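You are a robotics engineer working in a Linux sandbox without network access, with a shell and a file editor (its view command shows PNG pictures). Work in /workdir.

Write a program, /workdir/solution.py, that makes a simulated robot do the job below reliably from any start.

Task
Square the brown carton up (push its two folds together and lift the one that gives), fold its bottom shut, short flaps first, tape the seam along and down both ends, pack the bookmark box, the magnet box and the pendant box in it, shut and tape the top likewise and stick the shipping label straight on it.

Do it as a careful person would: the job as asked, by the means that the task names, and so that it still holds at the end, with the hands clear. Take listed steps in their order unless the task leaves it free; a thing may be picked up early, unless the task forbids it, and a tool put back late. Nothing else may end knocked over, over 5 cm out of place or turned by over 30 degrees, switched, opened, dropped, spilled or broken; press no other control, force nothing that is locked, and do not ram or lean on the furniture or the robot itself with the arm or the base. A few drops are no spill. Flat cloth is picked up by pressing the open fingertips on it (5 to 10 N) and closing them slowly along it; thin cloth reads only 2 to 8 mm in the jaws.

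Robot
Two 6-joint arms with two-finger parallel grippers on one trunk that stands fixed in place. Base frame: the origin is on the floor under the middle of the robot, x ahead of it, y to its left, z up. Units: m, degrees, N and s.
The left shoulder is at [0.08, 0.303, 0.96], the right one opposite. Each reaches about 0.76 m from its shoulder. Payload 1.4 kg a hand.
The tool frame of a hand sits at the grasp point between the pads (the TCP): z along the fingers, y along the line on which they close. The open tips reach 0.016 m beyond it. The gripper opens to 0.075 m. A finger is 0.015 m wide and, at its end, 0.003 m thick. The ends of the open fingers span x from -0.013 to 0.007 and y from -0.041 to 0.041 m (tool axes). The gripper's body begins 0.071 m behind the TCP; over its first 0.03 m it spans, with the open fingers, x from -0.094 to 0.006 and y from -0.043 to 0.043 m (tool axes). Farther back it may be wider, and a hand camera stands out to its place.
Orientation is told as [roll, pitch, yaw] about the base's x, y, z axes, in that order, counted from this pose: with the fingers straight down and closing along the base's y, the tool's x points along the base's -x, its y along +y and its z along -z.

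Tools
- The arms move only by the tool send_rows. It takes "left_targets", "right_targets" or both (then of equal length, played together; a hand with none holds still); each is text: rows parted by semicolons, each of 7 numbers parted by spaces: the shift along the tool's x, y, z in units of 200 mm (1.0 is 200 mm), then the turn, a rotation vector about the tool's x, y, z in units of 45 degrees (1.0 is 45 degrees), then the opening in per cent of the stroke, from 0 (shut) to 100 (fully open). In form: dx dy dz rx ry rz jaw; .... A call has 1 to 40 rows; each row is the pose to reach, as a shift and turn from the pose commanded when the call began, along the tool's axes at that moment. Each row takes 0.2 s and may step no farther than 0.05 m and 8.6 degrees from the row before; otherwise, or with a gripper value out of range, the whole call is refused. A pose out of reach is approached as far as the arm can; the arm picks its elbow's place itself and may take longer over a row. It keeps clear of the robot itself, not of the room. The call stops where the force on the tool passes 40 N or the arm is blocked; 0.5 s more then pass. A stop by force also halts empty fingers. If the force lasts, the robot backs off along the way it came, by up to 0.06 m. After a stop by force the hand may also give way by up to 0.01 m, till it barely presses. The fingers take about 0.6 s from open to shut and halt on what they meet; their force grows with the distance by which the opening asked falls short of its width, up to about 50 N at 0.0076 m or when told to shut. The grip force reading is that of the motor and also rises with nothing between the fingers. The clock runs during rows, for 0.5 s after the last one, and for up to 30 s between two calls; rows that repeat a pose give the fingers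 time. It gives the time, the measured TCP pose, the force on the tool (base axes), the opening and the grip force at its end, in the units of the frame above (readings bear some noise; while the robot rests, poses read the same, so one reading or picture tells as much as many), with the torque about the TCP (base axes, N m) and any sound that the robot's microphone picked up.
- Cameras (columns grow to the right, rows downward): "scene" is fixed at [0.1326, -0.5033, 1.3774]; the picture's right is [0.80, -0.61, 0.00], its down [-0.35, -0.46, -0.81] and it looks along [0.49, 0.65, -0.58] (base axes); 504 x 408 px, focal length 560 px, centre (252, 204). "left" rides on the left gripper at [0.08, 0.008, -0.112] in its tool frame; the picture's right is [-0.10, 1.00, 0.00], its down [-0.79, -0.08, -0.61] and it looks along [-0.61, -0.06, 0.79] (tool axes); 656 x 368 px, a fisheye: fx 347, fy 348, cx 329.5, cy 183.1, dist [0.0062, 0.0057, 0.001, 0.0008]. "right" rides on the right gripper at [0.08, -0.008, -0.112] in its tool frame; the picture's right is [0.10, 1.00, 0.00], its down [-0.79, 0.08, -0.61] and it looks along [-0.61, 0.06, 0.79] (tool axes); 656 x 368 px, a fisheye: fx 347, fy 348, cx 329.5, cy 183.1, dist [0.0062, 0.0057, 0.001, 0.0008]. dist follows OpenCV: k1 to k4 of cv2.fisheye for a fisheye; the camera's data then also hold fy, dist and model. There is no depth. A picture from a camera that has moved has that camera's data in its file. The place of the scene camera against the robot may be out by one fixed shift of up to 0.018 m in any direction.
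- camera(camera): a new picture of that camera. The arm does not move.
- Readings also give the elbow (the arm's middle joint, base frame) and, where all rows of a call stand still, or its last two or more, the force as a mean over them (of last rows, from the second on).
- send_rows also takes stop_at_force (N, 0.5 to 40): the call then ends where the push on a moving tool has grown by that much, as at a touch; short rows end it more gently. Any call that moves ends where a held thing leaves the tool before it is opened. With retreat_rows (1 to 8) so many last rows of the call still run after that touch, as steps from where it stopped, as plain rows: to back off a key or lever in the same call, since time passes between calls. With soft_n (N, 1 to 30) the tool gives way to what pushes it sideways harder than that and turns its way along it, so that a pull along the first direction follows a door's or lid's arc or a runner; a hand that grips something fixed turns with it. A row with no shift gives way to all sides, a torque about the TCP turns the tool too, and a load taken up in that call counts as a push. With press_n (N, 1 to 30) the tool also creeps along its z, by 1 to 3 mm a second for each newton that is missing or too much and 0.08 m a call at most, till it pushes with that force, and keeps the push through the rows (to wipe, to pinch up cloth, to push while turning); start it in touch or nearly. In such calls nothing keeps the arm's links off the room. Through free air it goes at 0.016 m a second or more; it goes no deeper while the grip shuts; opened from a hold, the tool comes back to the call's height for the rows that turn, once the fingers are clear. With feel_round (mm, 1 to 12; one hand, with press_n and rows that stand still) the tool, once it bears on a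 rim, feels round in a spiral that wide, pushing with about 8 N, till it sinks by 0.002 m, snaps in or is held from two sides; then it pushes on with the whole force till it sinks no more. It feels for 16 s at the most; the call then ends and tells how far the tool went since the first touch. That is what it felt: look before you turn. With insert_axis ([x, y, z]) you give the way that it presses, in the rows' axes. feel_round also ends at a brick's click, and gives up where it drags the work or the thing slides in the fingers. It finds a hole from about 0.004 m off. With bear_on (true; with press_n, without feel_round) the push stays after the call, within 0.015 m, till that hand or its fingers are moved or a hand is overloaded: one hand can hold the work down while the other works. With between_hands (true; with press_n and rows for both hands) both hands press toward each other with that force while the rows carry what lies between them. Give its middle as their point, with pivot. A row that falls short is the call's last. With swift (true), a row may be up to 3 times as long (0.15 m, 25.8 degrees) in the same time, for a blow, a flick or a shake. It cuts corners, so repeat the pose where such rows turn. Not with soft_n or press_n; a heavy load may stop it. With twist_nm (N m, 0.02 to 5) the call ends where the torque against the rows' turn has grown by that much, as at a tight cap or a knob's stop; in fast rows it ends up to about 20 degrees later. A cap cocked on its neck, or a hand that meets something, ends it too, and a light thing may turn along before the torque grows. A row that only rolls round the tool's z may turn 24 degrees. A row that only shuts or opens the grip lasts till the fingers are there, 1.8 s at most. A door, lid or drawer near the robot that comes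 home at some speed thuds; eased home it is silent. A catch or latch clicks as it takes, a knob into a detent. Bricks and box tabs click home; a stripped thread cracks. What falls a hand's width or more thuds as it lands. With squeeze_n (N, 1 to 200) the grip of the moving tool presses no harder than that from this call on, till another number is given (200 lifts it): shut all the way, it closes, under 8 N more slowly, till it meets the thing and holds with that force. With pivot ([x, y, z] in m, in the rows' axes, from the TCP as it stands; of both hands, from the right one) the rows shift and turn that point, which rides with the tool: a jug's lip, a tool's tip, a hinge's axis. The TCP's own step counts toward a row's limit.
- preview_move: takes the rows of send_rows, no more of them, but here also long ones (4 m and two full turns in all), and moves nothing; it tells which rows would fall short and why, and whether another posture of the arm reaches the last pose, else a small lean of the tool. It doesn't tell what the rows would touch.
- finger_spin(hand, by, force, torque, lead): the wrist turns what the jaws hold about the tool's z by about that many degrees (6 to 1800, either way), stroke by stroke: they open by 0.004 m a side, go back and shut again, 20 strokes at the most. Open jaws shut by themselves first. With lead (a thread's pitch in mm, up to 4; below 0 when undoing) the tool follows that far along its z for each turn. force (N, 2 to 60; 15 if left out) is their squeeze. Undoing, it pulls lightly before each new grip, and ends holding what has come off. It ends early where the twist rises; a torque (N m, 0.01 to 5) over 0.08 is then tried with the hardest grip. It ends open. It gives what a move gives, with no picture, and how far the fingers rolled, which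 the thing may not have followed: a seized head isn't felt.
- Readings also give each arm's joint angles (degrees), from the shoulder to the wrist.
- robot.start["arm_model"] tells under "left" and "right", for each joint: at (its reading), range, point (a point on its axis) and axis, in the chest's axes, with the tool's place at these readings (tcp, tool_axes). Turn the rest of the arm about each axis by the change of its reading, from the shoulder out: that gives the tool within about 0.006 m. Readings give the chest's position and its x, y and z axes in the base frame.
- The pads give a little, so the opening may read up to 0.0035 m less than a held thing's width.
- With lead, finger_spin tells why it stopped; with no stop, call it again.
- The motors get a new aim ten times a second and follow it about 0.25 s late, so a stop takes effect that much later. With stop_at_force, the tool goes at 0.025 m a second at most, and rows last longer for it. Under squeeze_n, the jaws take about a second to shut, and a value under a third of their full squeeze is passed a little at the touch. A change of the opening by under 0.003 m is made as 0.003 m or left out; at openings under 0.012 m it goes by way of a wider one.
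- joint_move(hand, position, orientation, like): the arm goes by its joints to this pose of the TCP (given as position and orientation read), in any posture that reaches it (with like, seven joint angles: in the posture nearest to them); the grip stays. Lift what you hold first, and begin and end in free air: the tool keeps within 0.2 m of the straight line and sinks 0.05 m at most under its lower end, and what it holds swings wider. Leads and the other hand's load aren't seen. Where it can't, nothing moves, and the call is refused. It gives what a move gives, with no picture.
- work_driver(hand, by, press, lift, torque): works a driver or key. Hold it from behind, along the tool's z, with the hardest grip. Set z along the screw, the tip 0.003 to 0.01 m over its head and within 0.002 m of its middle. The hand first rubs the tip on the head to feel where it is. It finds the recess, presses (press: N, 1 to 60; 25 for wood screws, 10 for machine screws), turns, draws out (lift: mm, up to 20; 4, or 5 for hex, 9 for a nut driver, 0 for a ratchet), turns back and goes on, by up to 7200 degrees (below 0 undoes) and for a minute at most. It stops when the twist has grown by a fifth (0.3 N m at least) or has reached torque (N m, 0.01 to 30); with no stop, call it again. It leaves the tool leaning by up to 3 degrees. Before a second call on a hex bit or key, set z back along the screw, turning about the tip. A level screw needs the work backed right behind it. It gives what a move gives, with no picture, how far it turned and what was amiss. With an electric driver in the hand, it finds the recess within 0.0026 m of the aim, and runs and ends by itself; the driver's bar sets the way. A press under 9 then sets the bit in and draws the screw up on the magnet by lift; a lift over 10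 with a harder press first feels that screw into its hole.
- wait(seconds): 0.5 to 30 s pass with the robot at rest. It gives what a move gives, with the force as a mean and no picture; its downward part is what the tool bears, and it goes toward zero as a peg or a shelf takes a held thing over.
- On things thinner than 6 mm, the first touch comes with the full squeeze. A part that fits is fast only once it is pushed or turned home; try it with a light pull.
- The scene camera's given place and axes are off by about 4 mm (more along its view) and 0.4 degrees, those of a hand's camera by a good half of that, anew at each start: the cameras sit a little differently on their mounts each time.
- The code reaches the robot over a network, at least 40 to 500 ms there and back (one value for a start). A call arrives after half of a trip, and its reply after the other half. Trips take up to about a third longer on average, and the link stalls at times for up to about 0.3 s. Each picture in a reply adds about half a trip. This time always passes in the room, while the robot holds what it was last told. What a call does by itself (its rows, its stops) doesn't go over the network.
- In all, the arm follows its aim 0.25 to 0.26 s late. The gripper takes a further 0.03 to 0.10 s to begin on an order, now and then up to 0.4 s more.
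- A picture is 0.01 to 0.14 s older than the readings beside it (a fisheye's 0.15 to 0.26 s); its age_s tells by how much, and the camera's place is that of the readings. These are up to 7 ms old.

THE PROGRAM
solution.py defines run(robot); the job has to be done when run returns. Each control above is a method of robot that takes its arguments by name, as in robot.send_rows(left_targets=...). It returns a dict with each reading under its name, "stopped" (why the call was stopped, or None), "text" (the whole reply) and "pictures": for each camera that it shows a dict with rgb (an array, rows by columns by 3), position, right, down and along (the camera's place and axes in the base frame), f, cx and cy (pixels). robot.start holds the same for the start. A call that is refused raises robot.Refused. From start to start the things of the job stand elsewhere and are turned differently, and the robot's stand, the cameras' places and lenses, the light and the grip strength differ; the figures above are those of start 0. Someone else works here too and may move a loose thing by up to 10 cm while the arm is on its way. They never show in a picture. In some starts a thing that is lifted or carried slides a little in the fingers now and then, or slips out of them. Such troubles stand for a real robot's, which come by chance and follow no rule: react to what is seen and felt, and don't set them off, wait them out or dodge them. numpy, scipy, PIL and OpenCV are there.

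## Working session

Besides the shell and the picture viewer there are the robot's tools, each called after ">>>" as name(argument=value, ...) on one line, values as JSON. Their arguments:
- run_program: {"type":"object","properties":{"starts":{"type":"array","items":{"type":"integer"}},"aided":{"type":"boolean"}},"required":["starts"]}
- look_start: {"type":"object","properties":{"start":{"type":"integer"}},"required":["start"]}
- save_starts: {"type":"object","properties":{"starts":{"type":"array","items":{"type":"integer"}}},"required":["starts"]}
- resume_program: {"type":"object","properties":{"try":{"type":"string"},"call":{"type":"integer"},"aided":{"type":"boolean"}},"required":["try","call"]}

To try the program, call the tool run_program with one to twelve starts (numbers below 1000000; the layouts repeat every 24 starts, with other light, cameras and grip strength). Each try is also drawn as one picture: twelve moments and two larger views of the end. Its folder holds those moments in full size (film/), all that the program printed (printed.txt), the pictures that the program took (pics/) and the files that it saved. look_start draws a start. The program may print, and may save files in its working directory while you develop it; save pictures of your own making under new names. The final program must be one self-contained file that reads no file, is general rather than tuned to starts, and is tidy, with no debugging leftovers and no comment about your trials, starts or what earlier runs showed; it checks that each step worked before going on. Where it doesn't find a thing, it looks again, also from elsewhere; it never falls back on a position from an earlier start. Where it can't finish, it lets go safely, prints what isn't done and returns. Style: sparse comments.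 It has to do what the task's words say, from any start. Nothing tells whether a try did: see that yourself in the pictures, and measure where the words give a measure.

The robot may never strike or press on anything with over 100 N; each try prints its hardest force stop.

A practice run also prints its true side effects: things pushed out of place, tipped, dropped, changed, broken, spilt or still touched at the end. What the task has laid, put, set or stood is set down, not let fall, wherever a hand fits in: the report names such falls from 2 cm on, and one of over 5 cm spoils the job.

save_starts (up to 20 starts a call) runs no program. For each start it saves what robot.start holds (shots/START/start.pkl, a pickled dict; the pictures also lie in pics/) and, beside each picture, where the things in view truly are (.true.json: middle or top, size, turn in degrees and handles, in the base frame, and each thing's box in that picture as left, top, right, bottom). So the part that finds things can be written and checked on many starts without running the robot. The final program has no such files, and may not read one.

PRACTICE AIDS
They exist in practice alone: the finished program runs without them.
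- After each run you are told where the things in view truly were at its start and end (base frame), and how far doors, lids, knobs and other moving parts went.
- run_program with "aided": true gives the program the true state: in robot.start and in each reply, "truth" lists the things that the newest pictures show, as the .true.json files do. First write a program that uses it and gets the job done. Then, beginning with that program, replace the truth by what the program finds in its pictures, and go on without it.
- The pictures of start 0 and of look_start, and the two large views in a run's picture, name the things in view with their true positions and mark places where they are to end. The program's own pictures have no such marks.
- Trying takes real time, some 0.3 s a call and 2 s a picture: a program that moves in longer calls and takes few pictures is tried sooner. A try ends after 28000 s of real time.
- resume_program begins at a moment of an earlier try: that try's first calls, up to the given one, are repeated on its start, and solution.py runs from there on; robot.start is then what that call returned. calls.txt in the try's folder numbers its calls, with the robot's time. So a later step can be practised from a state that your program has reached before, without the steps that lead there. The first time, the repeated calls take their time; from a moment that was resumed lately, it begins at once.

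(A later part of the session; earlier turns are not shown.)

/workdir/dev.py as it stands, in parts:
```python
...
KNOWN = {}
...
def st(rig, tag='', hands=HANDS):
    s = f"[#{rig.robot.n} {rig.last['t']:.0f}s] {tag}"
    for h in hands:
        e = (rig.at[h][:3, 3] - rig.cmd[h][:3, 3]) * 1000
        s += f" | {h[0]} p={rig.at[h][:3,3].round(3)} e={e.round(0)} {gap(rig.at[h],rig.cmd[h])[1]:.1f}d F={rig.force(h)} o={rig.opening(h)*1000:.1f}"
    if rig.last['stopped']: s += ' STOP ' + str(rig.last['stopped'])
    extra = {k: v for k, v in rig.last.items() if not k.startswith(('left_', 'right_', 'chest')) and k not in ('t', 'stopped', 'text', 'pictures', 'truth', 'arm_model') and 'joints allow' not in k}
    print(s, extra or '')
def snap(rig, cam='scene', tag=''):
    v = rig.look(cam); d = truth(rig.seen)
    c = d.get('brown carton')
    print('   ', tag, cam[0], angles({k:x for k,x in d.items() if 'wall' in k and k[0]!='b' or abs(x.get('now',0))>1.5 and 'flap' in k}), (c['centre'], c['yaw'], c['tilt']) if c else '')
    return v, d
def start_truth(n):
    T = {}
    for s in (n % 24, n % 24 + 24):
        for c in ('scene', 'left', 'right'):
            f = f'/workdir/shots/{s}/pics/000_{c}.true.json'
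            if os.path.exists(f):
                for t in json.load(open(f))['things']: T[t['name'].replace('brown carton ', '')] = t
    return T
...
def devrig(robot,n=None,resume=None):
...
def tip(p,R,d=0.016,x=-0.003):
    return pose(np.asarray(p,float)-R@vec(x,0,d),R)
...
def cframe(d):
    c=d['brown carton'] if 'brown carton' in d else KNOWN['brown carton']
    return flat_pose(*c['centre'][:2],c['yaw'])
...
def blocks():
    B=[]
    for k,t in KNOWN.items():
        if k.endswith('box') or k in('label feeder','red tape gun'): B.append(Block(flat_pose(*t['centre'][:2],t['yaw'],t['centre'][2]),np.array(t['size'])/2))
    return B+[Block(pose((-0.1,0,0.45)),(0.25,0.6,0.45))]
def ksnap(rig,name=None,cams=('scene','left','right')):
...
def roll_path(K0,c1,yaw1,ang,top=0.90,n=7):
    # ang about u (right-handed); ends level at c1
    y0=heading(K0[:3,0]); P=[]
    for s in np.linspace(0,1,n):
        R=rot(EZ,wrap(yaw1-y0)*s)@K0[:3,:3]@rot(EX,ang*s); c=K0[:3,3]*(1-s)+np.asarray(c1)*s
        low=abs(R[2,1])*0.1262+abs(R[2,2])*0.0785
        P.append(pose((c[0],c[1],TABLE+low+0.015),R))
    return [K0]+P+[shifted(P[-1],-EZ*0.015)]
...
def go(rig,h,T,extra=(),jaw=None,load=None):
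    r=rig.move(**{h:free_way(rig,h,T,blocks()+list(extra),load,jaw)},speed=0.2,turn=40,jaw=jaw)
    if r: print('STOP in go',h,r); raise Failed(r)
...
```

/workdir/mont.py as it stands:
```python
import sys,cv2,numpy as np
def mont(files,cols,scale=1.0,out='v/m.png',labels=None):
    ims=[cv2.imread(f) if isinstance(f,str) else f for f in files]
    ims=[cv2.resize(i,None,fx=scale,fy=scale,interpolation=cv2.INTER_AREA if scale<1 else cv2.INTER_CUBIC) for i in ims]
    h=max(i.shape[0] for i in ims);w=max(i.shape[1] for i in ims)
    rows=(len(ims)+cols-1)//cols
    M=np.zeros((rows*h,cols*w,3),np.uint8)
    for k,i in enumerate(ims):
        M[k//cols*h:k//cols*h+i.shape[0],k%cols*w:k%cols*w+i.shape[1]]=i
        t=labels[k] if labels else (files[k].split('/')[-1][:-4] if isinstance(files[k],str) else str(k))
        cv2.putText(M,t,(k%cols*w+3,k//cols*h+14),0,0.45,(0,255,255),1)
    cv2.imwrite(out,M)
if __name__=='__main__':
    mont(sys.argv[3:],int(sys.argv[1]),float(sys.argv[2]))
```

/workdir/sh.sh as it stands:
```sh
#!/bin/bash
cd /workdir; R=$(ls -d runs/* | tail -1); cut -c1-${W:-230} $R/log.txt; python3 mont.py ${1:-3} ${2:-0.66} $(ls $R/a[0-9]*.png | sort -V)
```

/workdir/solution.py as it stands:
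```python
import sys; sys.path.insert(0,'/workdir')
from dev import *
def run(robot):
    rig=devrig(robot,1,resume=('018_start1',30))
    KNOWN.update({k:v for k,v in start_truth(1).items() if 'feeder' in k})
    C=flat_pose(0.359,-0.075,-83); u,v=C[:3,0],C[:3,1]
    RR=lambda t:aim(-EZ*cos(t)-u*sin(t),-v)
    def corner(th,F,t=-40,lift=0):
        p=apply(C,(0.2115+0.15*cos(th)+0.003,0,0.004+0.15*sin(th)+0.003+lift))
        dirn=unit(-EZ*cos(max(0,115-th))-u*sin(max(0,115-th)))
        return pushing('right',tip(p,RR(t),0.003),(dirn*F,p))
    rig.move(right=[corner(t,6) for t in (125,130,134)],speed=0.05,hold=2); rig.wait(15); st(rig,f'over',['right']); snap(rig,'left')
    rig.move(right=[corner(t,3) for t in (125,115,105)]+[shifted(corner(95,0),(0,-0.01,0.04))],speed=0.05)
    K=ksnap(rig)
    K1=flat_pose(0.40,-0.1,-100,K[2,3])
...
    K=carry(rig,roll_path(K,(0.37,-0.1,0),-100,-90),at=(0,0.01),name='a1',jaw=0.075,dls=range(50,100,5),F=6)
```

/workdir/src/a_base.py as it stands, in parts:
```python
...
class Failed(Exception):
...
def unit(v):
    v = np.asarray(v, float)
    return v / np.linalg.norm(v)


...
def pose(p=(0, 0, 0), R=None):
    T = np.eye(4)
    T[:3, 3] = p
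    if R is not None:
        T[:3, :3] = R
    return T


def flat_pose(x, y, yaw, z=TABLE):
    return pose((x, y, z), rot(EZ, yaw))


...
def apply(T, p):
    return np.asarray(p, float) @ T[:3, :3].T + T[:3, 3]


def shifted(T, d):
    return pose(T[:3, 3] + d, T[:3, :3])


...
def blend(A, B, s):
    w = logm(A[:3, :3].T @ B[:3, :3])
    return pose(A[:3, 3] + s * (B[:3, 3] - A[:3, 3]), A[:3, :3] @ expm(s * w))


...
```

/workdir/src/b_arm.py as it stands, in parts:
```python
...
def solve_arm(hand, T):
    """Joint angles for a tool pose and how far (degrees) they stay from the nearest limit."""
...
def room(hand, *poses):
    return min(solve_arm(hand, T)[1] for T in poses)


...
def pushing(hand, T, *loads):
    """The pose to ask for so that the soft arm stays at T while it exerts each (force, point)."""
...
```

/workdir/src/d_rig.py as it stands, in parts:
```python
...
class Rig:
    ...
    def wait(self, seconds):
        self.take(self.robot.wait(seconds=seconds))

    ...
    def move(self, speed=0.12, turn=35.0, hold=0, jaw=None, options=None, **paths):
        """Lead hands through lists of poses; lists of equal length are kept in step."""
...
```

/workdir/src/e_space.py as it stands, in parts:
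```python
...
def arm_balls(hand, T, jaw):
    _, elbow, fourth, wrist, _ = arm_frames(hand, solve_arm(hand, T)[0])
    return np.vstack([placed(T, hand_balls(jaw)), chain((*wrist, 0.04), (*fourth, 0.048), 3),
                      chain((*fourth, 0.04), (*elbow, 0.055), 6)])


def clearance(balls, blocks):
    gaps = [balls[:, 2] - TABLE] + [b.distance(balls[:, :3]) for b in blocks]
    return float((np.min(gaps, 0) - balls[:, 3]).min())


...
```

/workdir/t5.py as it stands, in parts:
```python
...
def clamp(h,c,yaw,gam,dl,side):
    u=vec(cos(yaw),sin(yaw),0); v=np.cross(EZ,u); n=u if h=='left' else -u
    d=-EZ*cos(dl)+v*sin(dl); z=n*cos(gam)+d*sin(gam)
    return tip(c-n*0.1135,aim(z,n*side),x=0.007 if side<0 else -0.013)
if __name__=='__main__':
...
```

```bash
cd /workdir && W=200 ./sh.sh 4 0.6
```

```text
[#31 34s] over | r p=[ 0.372 -0.182  0.856] e=[-1. -8.  9.] 3.1d F=[-1.3 -2.1  3.6] o=0.0 
     l lW=135 rW=135 ([0.376, -0.175, 0.742], -83.0, 0)
    K (array([ 0.376, -0.185,  0.818]), 'u', array([ 0.12, -0.99,  0.  ]), 'v', array([0.99, 0.12, 0.  ])) lW=82
   clamp left [33.4 26.  35.  -1. ]
   clamp right [24.9 48.  10.   1. ]
[#37 52s] clamped | l p=[ 0.353 -0.072  0.866] e=[ 1.  3. -5.] 1.2d F=[0.  1.9 0.4] o=60.4 | r p=[ 0.383 -0.293  0.868] e=[ 2. -3. -4.] 1.8d F=[-0.9 -1.5 -0.4] o=60.2 
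    K (array([ 0.382, -0.182,  0.86 ]), 'u', array([ 0.16, -0.91,  0.39]), 'v', array([ 0.99,  0.17, -0.  ])) lW=51
[#39 54s] carried | l p=[ 0.381 -0.026  0.877] e=[ 1.  3. -1.] 0.7d F=[-1.1  1.8 -1.1] o=60.4 | r p=[ 0.378 -0.251  0.88 ] e=[ 0. -2. -4.] 1.1d F=[ 1.1 -1.8 -1.5] o=60.2 
    K (array([ 0.36 , -0.137,  0.858]), 'u', array([ 0.04, -0.93,  0.38]), 'v', array([1.  , 0.04, 0.  ])) lW=50
[#41 56s] carried | l p=[0.408 0.015 0.861] e=[ 1.  0. -2.] 0.5d F=[-0.6  2.8  1. ] o=60.4 | r p=[ 0.376 -0.206  0.872] e=[ 0. -2.  0.] 0.6d F=[-0.7 -2.2  0.3] o=60.2 
    K (array([ 0.345, -0.094,  0.862]), 'u', array([-0.09, -0.91,  0.41]), 'v', array([ 1. , -0.1, -0. ])) lW=49
    K (array([ 0.354, -0.078,  0.812]), 'u', array([-0.08, -1.  , -0.  ]), 'v', array([ 1.  , -0.08,  0.  ])) lW=65
   clamp left [ 7.8 18.  45.  -1. ]
   clamp right [15.9 30.  60.   1. ]
[#47 68s] clamped | l p=[0.379 0.06  0.841] e=[29. 18. -2.] 10.2d F=[ 2.8 23.8  4.6] o=59.7 | r p=[ 0.324 -0.197  0.855] e=[ 0. -3. 16.] 4.0d F=[ -1.5 -17.   12.2] o=59.0 
    K (array([ 0.365, -0.074,  0.818]), 'u', array([-0.23, -0.97,  0.  ]), 'v', array([ 0.97, -0.23, -0.  ])) lW=94
[#49 72s] carried | l p=[0.385 0.028 0.93 ] e=[ 0. -1.  0.] 0.4d F=[ 0.2  0.6 -0.5] o=60.4 | r p=[ 0.349 -0.205  0.935] e=[-2.  1.  1.] 0.6d F=[-1.4  0.9  0.5] o=60.2 
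    K (array([ 0.344, -0.106,  0.818]), 'u', array([-0.26, -0.97,  0.  ]), 'v', array([ 0.97, -0.26,  0.  ])) lW=82
[#51 75s] carried | l p=[0.413 0.013 0.882] e=[-2.  0. -0.] 0.4d F=[ 0.9 -0.2  0.8] o=60.4 | r p=[ 0.39  -0.219  0.922] e=[15.  2. 35.] 10.1d F=[-1.  -2.8 22.1] o=59.3 
    K (array([ 0.351, -0.106,  0.822]), 'u', array([-0.26, -0.97,  0.  ]), 'v', array([ 0.96, -0.26, -0.09])) kt=7 lW=83
    K (array([ 0.344, -0.122,  0.817]), 'u', array([-0.24, -0.97, -0.  ]), 'v', array([ 0.97, -0.24, -0.07])) kt=9 lW=70
```

View /workdir/v/m.png

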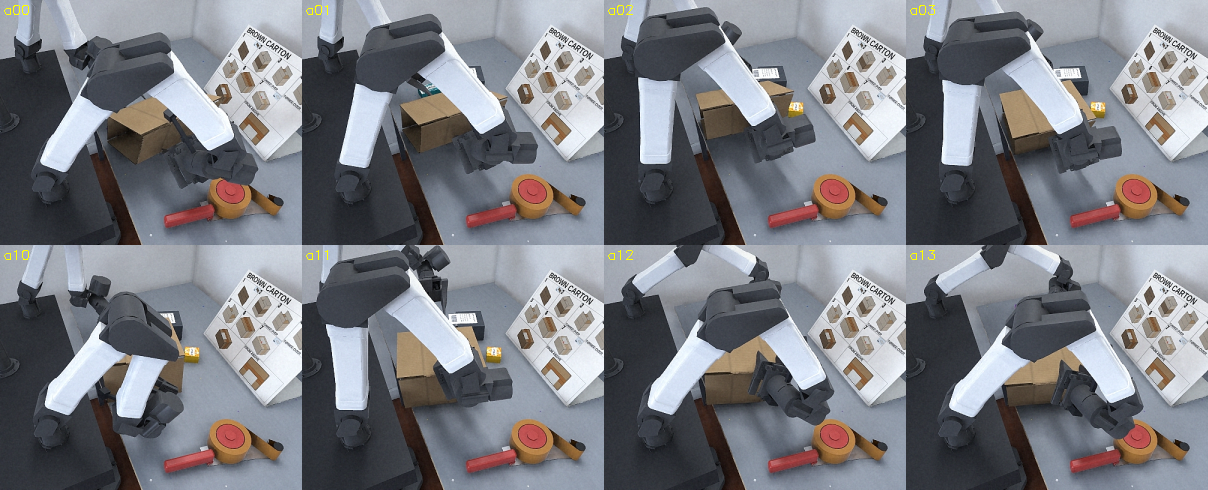

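```bash
cd /workdir
sed -i 's/x=0.007 if side<0 else -0.013)/x=0.007 if side>0 else -0.013)/; s/def plan_clamp(h,path,at,jaw=0.06):/def plan_clamp(h,path,at,jaw=0.06,dls=range(-180,180,5)):/; s/        for dl in range(-180,180,5):/        for dl in dls:/; s/def carry(rig,P,at=(0,0),F=7,jaw=0.06,name=None):/def carry(rig,P,at=(0,0),F=7,jaw=0.06,name=None,dls=range(-180,180,5)):/; s/b=plan_clamp(h,P,at,jaw);/b=plan_clamp(h,P,at,jaw,dls);/' dev.py
python3 - <<'EOF'
s=open('solution.py').read()
s=s.replace("st(rig,f'over',['right']); snap(rig,'left')","rig.wait(15); st(rig,f'over',['right']); snap(rig,'left')")
s=s.replace("at=(0,0.025),name='a0')","at=(0,0.015),name='a0',jaw=0.075,dls=range(50,100,5),F=6)").replace("at=(0,0.015),name='a1')","at=(0,0.01),name='a1',jaw=0.075,dls=range(50,100,5),F=6)")
open('solution.py','w').write(s)
EOF
```

```text
(no output)
```

>>> resume_program(try="018_start1", call=30, aided=true)

```text
start 1: the program crashed; ended at 53 s after 5 calls; force stops 0; side effects: none; picture: runs/022_start1/film.png
truly, at the start (base frame, m): brown carton middle [0.359, -0.075, 0.742], turned -83.0 degrees; bookmark box middle [0.398, 0.344, 0.751], turned 74.0 degrees; brown carton inside top [0.315, -0.081, 0.818], turned -83.0 degrees; magnet box middle [0.403, 0.149, 0.755], turned -177.0 degrees; pendant box middle [0.579, -0.071, 0.757], turned 59.0 degrees; shipping label middle [0.54, 0.128, 0.815], turned -110.0 degrees; brown carton left bottom flap middle [0.27, -0.051, 0.748], turned to 0.0 degrees (shut 90.0, open 0.0); brown carton left wall middle [0.354, -0.04, 0.748], turned to 2.0 degrees (shut 90.0, open 0.0); brown carton front bottom flap middle [0.271, -0.087, 0.742], turned to 0.0 degrees (shut 90.0,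 open 0.0); brown carton back wall middle [0.378, -0.224, 0.751], turned to 178.0 degrees (shut 90.0, open 0.0); brown carton back bottom flap middle [0.29, -0.235, 0.751], turned to 0.0 degrees (shut 90.0, open 0.0); brown carton left top flap middle [0.439, -0.03, 0.748], turned to 0.0 degrees (shut 90.0, open 0.0); brown carton front top flap middle [0.447, -0.064, 0.742], turned to 0.0 degrees (shut 90.0, open 0.0); brown carton right bottom flap middle [0.298, -0.27, 0.744], turned to -0.0 degrees (shut 90.0, open 0.0); brown carton right wall middle [0.383, -0.259, 0.744], turned to 2.0 degrees (shut 90.0, open 0.0); brown carton back top flap middle [0.466, -0.212, 0.751], turned to 0.0 degrees (shut 90.0, open 0.0)
truly, at the end (base frame, m): brown carton middle [0.375, -0.173, 0.742], turned -83.0 degrees; bookmark box middle [0.398, 0.344, 0.751], turned 74.0 degrees; magnet box middle [0.403, 0.149, 0.755], turned -177.0 degrees; pendant box middle [0.579, -0.071, 0.757], turned 59.0 degrees; shipping label middle [0.54, 0.128, 0.815], turned -110.0 degrees; brown carton right wall middle [0.388, -0.281, 0.819], turned to 92.7 degrees (shut 90.0, open 0.0); brown carton back wall middle [0.374, -0.166, 0.895], turned to 87.3 degrees (shut 90.0, open 0.0); brown carton right bottom flap middle [0.303, -0.291, 0.818], turned to -0.0 degrees (shut 90.0, open 0.0); brown carton back bottom flap middle [0.286, -0.176, 0.895], turned to 0.0 degrees (shut 90.0, open 0.0); brown carton left wall middle [0.362, -0.059, 0.819], turned to 92.7 degrees (shut 90.0, open 0.0); brown carton right top flap middle [0.472, -0.271, 0.818], turned to -0.0 degrees (shut 90.0, open 0.0); brown carton back top flap middle [0.463, -0.156, 0.895], turned to 0.0 degrees (shut 90.0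, open 0.0); brown carton left bottom flap middle [0.278, -0.068, 0.819], turned to -0.0 degrees (shut 90.0, open 0.0); brown carton front bottom flap middle [0.287, -0.184, 0.742], turned to 0.0 degrees (shut 90.0, open 0.0); red tape gun middle [0.442, -0.443, 0.769], turned -9.0 degrees; label feeder middle [0.564, 0.119, 0.777], turned -110.0 degrees
truly, parts that move: brown carton left bottom flap turns from 90 (shut) to 0 (open) degrees: 0 at the start, 0 to 0 on the way, -0 at the end; brown carton left wall turns from 90 (shut) to 0 (open) degrees: 2 at the start, 2 to 135 on the way, 92.7 at the end; brown carton front bottom flap turns from 90 (shut) to 0 (open) degrees: 0 at the start, 0 to 0 on the way, 0 at the end; brown carton back wall turns from 90 (shut) to 0 (open) degrees: 178 at the start, 45 to 178 on the way, 87.3 at the end; brown carton back bottom flap turns from 90 (shut) to 0 (open) degrees: 0 at the start, 0 to 0 on the way, 0 at the end; brown carton left top flap turns from 90 (shut) to 0 (open) degrees: 0 at the start, 0 to 1.3 on the way, 1.3 at the end; brown carton front top flap turns from 90 (shut) to 0 (open) degrees: 0 at the start, 0 to 0 on the way, 0 at the end; brown carton right bottom flap turns from 90 (shut) to 0 (open) degrees: -0 at the start, -0 to -0 on the way, -0 at the end
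Traceback (most recent call last):
  File "solution.py", line 16, in run
    K=carry(rig,[K,shifted(K,EZ*0.012),shifted(blend(K,K1,0.5),EZ*0.012),shifted(K1,EZ*0.012),K1],at=(0,0.015),name='a0',jaw=0.075,dls=range(50,100,5),F=6)
  File "/workdir/dev.py", line 178, in carry
    if b[0]<2: raise Failed('no clamp')
               ^^^^^^^^^^^^^^^^^^^^^^^^
dev.Failed: no clamp
```

```bash
cd /workdir && W=200 ./sh.sh 4 0.6
```

```text
[#32 49s] over | r p=[ 0.372 -0.182  0.856] e=[-1. -8.  9.] 2.6d F=[-0.7 -2.6  4.6] o=0.0 
     l lW=135 rW=135 ([0.376, -0.174, 0.742], -83.0, 0)
    K (array([ 0.375, -0.17 ,  0.819]), 'u', array([ 0.12, -0.99,  0.  ]), 'v', array([ 0.99,  0.12, -0.  ])) lW=93
   clamp left [12.5 26.  50.  -1. ]
   clamp right [-19.6  30.   80.    1. ]ls: cannot access 'runs/022_start1/a[0-9]*.png': No such file or directory
Traceback (most recent call last):
  File "/workdir/mont.py", line 14, in <module>
    mont(sys.argv[3:],int(sys.argv[1]),float(sys.argv[2]))
    ~~~~^^^^^^^^^^^^^^^^^^^^^^^^^^^^^^^^^^^^^^^^^^^^^^^^^^
  File "/workdir/mont.py", line 5, in mont
    h=max(i.shape[0] for i in ims);w=max(i.shape[1] for i in ims)
ValueError: max() iterable argument is empty
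```

View /workdir/v/m.png

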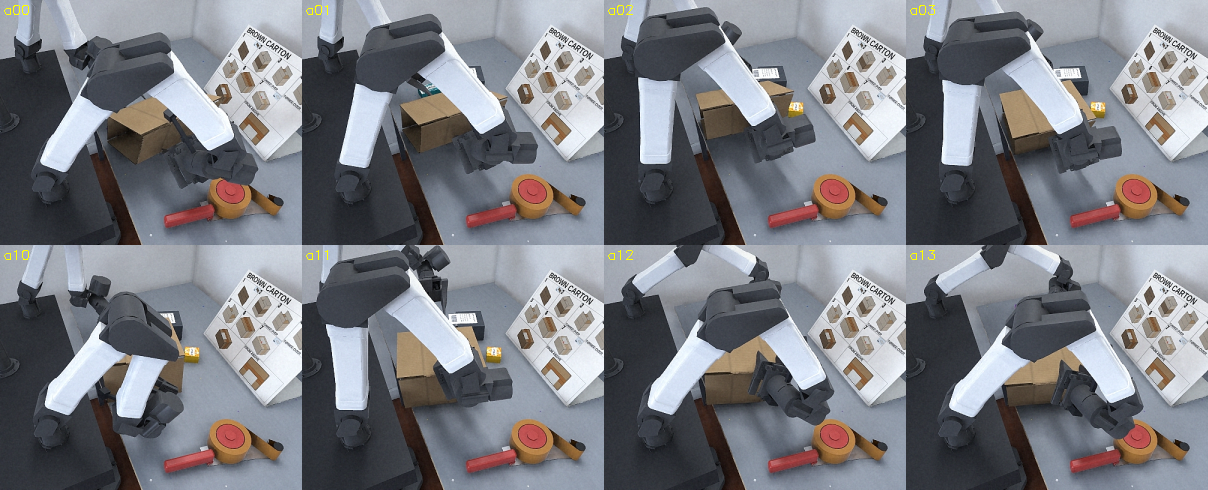

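```bash
cd /workdir && cat >> dev.py <<'EOF'
def square(rig,C,C1,pitch=20):
    def tool(C,t,p=0):
        u,v=C[:3,0],C[:3,1]; return rot(u,p)@aim(-EZ*cos(t)+u*sin(t),-v)
    L=lambda C,a,z,t=30:tip(apply(C,(a,0,z)),tool(C,t,pitch),x=0.004)
    Rr=lambda C,a,z,t=0,d=0.016:tip(apply(C,(a,0,z)),tool(C,-t),d)
    go(rig,'right',Rr(C,0.274,0.05),jaw=0); go(rig,'left',L(C,-0.122,0.05),jaw=0)
    rig.move(left=L(C,-0.12,0.002),right=Rr(C,0.274,0.002),speed=0.08)
    def g(th,F,tl=30,C=C,zl=0.0005):
        u=C[:3,0]; a,z=0.15*cos(th),0.15*(sin(th)-sin(2)); w=unit(u*(0.22+a)+EZ*z)
        return pushing('left',L(C,-0.111,zl,tl),u*F*np.dot(w,u)),pushing('right',Rr(C,0.113+a,0.002+z),-w*F)
    for seq in ([(2,2),(2,12)],[(10,14),(10,25)],[(10,30)],[(14,24),(20,16),(30,10),(40,7),(50,5),(60,4),(70,3),(80,3),(86,3,35)],[(86,3,35,blend(C,C1,s),0.008) for s in (0,0.5,1)]):
        P=[g(*s) for s in seq]
        rig.move(left=[p[0] for p in P],right=[p[1] for p in P],speed=0.06,hold=2)
        st(rig,str(seq[-1][:2])); snap(rig,'left')
        if rig.last['stopped']: raise Failed('stop')
    u=C1[:3,0]
    def corner(th,F,t=-40,lift=0):
        p=apply(C1,(0.1115+0.15*cos(th)+0.003,0,0.004+0.15*sin(th)+0.003+lift))
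        dirn=unit(-EZ*cos(max(0,115-th))-u*sin(max(0,115-th)))
        return pushing('right',tip(p,tool(C1,-t),0.003),(dirn*F,p))
    rig.move(right=[corner(88,4),corner(97,6)],hold=2,speed=0.04); snap(rig,'left')
    rig.move(left=[L(C1,-0.15,0.04,35),L(C1,-0.26,0.15,35)]); snap(rig,'left')
    rig.move(right=[corner(t,6) for t in (105,115,125,134)],speed=0.05); rig.wait(15); st(rig,f'over',['right']); snap(rig,'left')
    rig.move(right=[corner(t,3) for t in (125,115,105)]+[shifted(corner(95,0),u*0.01+EZ*0.04)],speed=0.05)
    return ksnap(rig)
EOF
cat > solution.py <<'EOF'
import sys; sys.path.insert(0,'/workdir')
from dev import *
def run(robot):
    rig=devrig(robot,1)
    KNOWN['red tape gun']=dict(centre=[0.442,-0.443,0.769],size=[0.307,0.125,0.058],yaw=-9)
    KNOWN.update({k:v for k,v in start_truth(1).items() if 'feeder' in k})
    K=square(rig,cframe(KNOWN),flat_pose(0.39,-0.10,-100))
    K=carry(rig,roll_path(K,(0.37,-0.1,0),-100,-90),at=(0,0.015),name='a1',jaw=0.075,dls=range(50,100,5),F=6)
EOF
cat > sh.sh <<'EOF'
#!/bin/bash
cd /workdir; R=$(ls -d runs/* | tail -1); cut -c1-${W:-230} $R/log.txt; rm -f v/m.png; ls $R/a[0-9]*.png >/dev/null 2>&1 && python3 mont.py ${1:-3} ${2:-0.66} $(ls $R/a[0-9]*.png | sort -V); true
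EOF
```

```text
(no output)
```

>>> run_program(starts=[1], aided=true)

```text
start 1: the program crashed; ended at 16 s after 11 calls; force stops 0; side effects: none; picture: runs/023_start1/film.png
truly, at the start (base frame, m): brown carton middle [0.359, -0.075, 0.742], turned -83.0 degrees; bookmark box middle [0.398, 0.344, 0.751], turned 74.0 degrees; brown carton inside top [0.315, -0.081, 0.818], turned -83.0 degrees; magnet box middle [0.403, 0.149, 0.755], turned -177.0 degrees; pendant box middle [0.579, -0.071, 0.757], turned 59.0 degrees; shipping label middle [0.54, 0.128, 0.815], turned -110.0 degrees; brown carton left bottom flap middle [0.27, -0.051, 0.748], turned to 0.0 degrees (shut 90.0, open 0.0); brown carton left wall middle [0.354, -0.04, 0.748], turned to 2.0 degrees (shut 90.0, open 0.0); brown carton front bottom flap middle [0.271, -0.087, 0.742], turned to 0.0 degrees (shut 90.0, open 0.0); brown carton back wall middle [0.378, -0.224, 0.751], turned to 178.0 degrees (shut 90.0, open 0.0); brown carton back bottom flap middle [0.29, -0.235, 0.751], turned to 0.0 degrees (shut 90.0, open 0.0); brown carton left top flap middle [0.439, -0.03, 0.748], turned to 0.0 degrees (shut 90.0, open 0.0); brown carton front top flap middle [0.447, -0.064, 0.742], turned to 0.0 degrees (shut 90.0, open 0.0); brown carton right bottom flap middle [0.298, -0.27, 0.744], turned to -0.0 degrees (shut 90.0, open 0.0); brown carton right wall middle [0.383, -0.259, 0.744], turned to 2.0 degrees (shut 90.0, open 0.0); brown carton back top flap middle [0.466, -0.212, 0.751], turned to 0.0 degrees (shut 90.0, open 0.0)
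truly, at the end (base frame, m): brown carton middle [0.351, -0.074, 0.742], turned -87.0 degrees; bookmark box middle [0.398, 0.344, 0.751], turned 74.0 degrees; brown carton inside top [0.307, -0.076, 0.818], turned -87.0 degrees; magnet box middle [0.403, 0.149, 0.755], turned -177.0 degrees; pendant box middle [0.579, -0.071, 0.757], turned 59.0 degrees; shipping label middle [0.54, 0.128, 0.815], turned -110.0 degrees; brown carton left wall middle [0.35, -0.039, 0.748], turned to 2.0 degrees (shut 90.0, open 0.0); brown carton left top flap middle [0.434, -0.034, 0.748], turned to 0.2 degrees (shut 90.0, open 0.0); brown carton left bottom flap middle [0.265, -0.043, 0.748], turned to 0.2 degrees (shut 90.0, open 0.0); brown carton front top flap middle [0.44, -0.069, 0.742], turned to 0.2 degrees (shut 90.0, open 0.0); brown carton front bottom flap middle [0.263, -0.078, 0.742], turned to 0.2 degrees (shut 90.0, open 0.0); brown carton right wall middle [0.361, -0.259, 0.744], turned to 2.0 degrees (shut 90.0, open 0.0); brown carton back wall middle [0.359, -0.223, 0.751], turned to 178.0 degrees (shut 90.0, open 0.0); brown carton right top flap middle [0.445, -0.254, 0.744], turned to -0.0 degrees (shut 90.0, open 0.0); brown carton right bottom flap middle [0.276, -0.263, 0.744], turned to -0.0 degrees (shut 90.0, open 0.0); brown carton back top flap middle [0.448, -0.219, 0.751], turned to 0.4 degrees (shut 90.0, open 0.0)
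truly, parts that move: brown carton left bottom flap turns from 90 (shut) to 0 (open) degrees: 0 at the start, 0 to 0.2 on the way, 0.2 at the end; brown carton left wall turns from 90 (shut) to 0 (open) degrees: 2 at the start, 2 to 2 on the way, 2 at the end; brown carton front bottom flap turns from 90 (shut) to 0 (open) degrees: 0 at the start, 0 to 0.2 on the way, 0.2 at the end; brown carton back wall turns from 90 (shut) to 0 (open) degrees: 178 at the start, 178 to 178 on the way, 178 at the end; brown carton back bottom flap turns from 90 (shut) to 0 (open) degrees: 0 at the start, 0 to 0.4 on the way, 0.4 at the end; brown carton left top flap turns from 90 (shut) to 0 (open) degrees: 0 at the start, 0 to 0.2 on the way, 0.2 at the end; brown carton front top flap turns from 90 (shut) to 0 (open) degrees: 0 at the start, 0 to 0.2 on the way, 0.2 at the end; brown carton right bottom flap turns from 90 (shut) to 0 (open) degrees: -0 at the start, -0 to -0 on the way, -0 at the end
Traceback (most recent call last):
  File "solution.py", line 7, in run
    K=square(rig,cframe(KNOWN),flat_pose(0.39,-0.10,-100))
  File "/workdir/dev.py", line 203, in square
    if rig.last['stopped']: raise Failed('stop')
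                            ^^^^^^^^^^^^^^^^^^^^
dev.Failed: stop
```

```bash
cd /workdir && W=200 ./sh.sh 4 0.6
```

```text
[#4 8s] (2, 12) | l p=[0.346 0.041 0.758] e=[ -9.  29. -21.] 8.9d F=[-2.4 13.5  3.8] o=0.0 | r p=[ 0.386 -0.336  0.758] e=[  8. -31.  -2.] 8.5d F=[  2.6 -11.8   1.3] o=0.0 
     l lW=2 rW=2 ([0.36, -0.077, 0.742], -83.0, 0)
[#6 10s] (10, 25) | l p=[0.348 0.038 0.759] e=[-16.  55. -49.] 18.0d F=[-4.4 26.1  9.4] o=0.0 | r p=[ 0.386 -0.332  0.779] e=[ 18. -61.  -8.] 18.0d F=[  2.4 -23.5   1.2] o=0.0 
     l lW=2 rW=2 ([0.36, -0.077, 0.748], -83.0, 3)
[#8 11s] (10, 30) | l p=[0.348 0.038 0.761] e=[-17.  65. -61.] 21.6d F=[-5.1 29.5  6.7] o=0.0 | r p=[ 0.385 -0.331  0.779] e=[ 21. -72. -12.] 21.6d F=[  1.4 -29.4   2.2] o=0.0 
     l lW=2 rW=2 ([0.36, -0.077, 0.748], -83.0, 3)
[#10 16s] (86, 3) | l p=[0.35  0.052 0.754] e=[0. 0. 0.] 0.0d F=[-0.8  7.8  8.4] o=0.0 | r p=[ 0.363 -0.289  0.928] e=[0. 0. 0.] 0.0d F=[-0.7 -0.2  0.8] o=0.0 STOP stopped in row 19 (right hand): the 
     l lW=2 rW=2 ([0.351, -0.074, 0.742], -87.0, 0)
```

```bash
cd /workdir
python3 - <<'EOF'
s=open('dev.py').read()
i=s.index('def square(')
s=s[:i]+'''def ftool(C,h,tilt,pitch=20,skew=12):
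    s=1 if h=='left' else -1; u,v=C[:3,0],C[:3,1]
    return rot(EZ,s*skew)@rot(u,pitch)@aim(-EZ*cos(tilt)+s*u*sin(tilt),-v)
def fpose(C,h,a,z,tilt,pitch=20,skew=12,d=0.016):
    R=ftool(C,h,tilt,pitch,skew); s=1 if h=='left' else -1
    c=vec(0.007,0.003*np.sign(R[:,1]@C[:3,0]*s),d)
    return pose(apply(C,(a,0,z))-R@c,R)
def square(rig,C,C1,zb=0.0063):
    TL,TR=30,24
    for h,a,t in (('right',0.276,TR),('left',-0.124,TL)):
        T=fpose(C,h,a,0.003,t); print(h,'clear',clearance(arm_balls(h,T,0),blocks()),room(h,T))
        go(rig,h,fpose(C,h,a,0.04,t),jaw=0)
    rig.move(left=fpose(C,'left',-0.124,0.01,TL),right=fpose(C,'right',0.276,0.01,TR),speed=0.08)
    rig.move(left=fpose(C,'left',-0.124,-0.007,TL),right=fpose(C,'right',0.276,-0.007,TR),speed=0.03,hold=2); st(rig,'table')
    dz={h:apply(rig.at[h],(0.007,0,0.016))[2]-TABLE-0.0014 for h in HANDS}; print(dz)
    L=lambda C,a,z,t=TL:fpose(C,'left',a,z+dz['left'],t)
    Rr=lambda C,a,z,t=TR:fpose(C,'right',a,z+dz['right'],t)
    rig.move(left=L(C,-0.124,0.0032),right=Rr(C,0.276,0.0024+zb),speed=0.03,hold=2); st(rig,'level')
    def g(th,F,tl=30,C=C,zl=0.0032):
        u=C[:3,0]; a,z=0.15*cos(th),0.15*(sin(th)-sin(2)); w=unit(u*(0.22+a)+EZ*z)
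        A,B=L(C,-0.11,zl,tl),Rr(C,0.11+a,0.0024+zb+z); tp=lambda T:apply(T,(0.007,0,0.016))
        return pushing('left',A,(u*F*np.dot(w,u),tp(A))),pushing('right',B,(-w*F,tp(B)))
    for seq in ([(2,2)],[(2,8)],[(10,8)],[(10,12)],[(10,16)],[(10,20)],[(10,25)],[(14,20),(20,14),(30,10),(40,7),(50,5),(60,4),(70,3),(80,3),(86,3,35)],[(86,3,35,blend(C,C1,s),0.008) for s in (0,0.5,1)]):
        P=[g(*s) for s in seq]
        rig.move(left=[p[0] for p in P],right=[p[1] for p in P],speed=0.06 if len(seq)>1 else 0.03,hold=2)
        st(rig,str(seq[-1][:2])); v,d=snap(rig,'left')
        if rig.last['stopped'] or seq==[(10,25)] and KNOWN['left wall']['now']<4: raise Failed('stop')
    u=C1[:3,0]
    def corner(th,F,t=-40,lift=0):
        p=apply(C1,(0.1115+0.15*cos(th)+0.003,0,0.004+0.15*sin(th)+0.003+lift))
        dirn=unit(-EZ*cos(max(0,115-th))-u*sin(max(0,115-th)))
        return pushing('right',tip(p,ftool(C1,'right',t,10,0),0.003),(dirn*F,p))
    rig.move(right=[corner(88,4),corner(97,6)],hold=2,speed=0.04); snap(rig,'left')
    rig.move(left=[L(C1,-0.15,0.04,35),L(C1,-0.26,0.15,35)]); snap(rig,'left')
    rig.move(right=[corner(t,6) for t in (105,115,125,134)],speed=0.05); rig.wait(15); st(rig,f'over',['right']); snap(rig,'left')
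    rig.move(right=[corner(t,3) for t in (125,115,105)]+[shifted(corner(95,0),u*0.01+EZ*0.04)],speed=0.05)
    return ksnap(rig)
'''
open('dev.py','w').write(s)
EOF
python3 - <<'EOF'
import sys; sys.path.insert(0,'/workdir')
from dev import *
C=flat_pose(0.359,-0.075,-83)
for h,a,t in (('right',0.26,24),('left',-0.11,30)):
    T=fpose(C,h,a,0.003,t); print(h,(apply(inv(C)@T,[(x,y,0.016) for x in (0.007,-0.013) for y in (-0.003,0.003)])*1000).round(1),solve_arm(h,T))
EOF
```

```text
right [[265.5  -0.3   0.7]
 [260.   -0.    3. ]
 [269.4  18.1   7.5]
 [263.9  18.4   9.8]] (array([-19.0497,  31.7104, 123.3333,  11.5658,  61.9384, -14.9819]), 51.666724372898486)
left [[-110.     0.     3. ]
 [-115.3   -0.1    0.2]
 [-113.9   18.4    9.8]
 [-119.2   18.3    7. ]] (array([ 35.621 ,  28.8743, 137.2692, -21.5822,  87.2494,  50.09  ]), 37.73082169644957)
```

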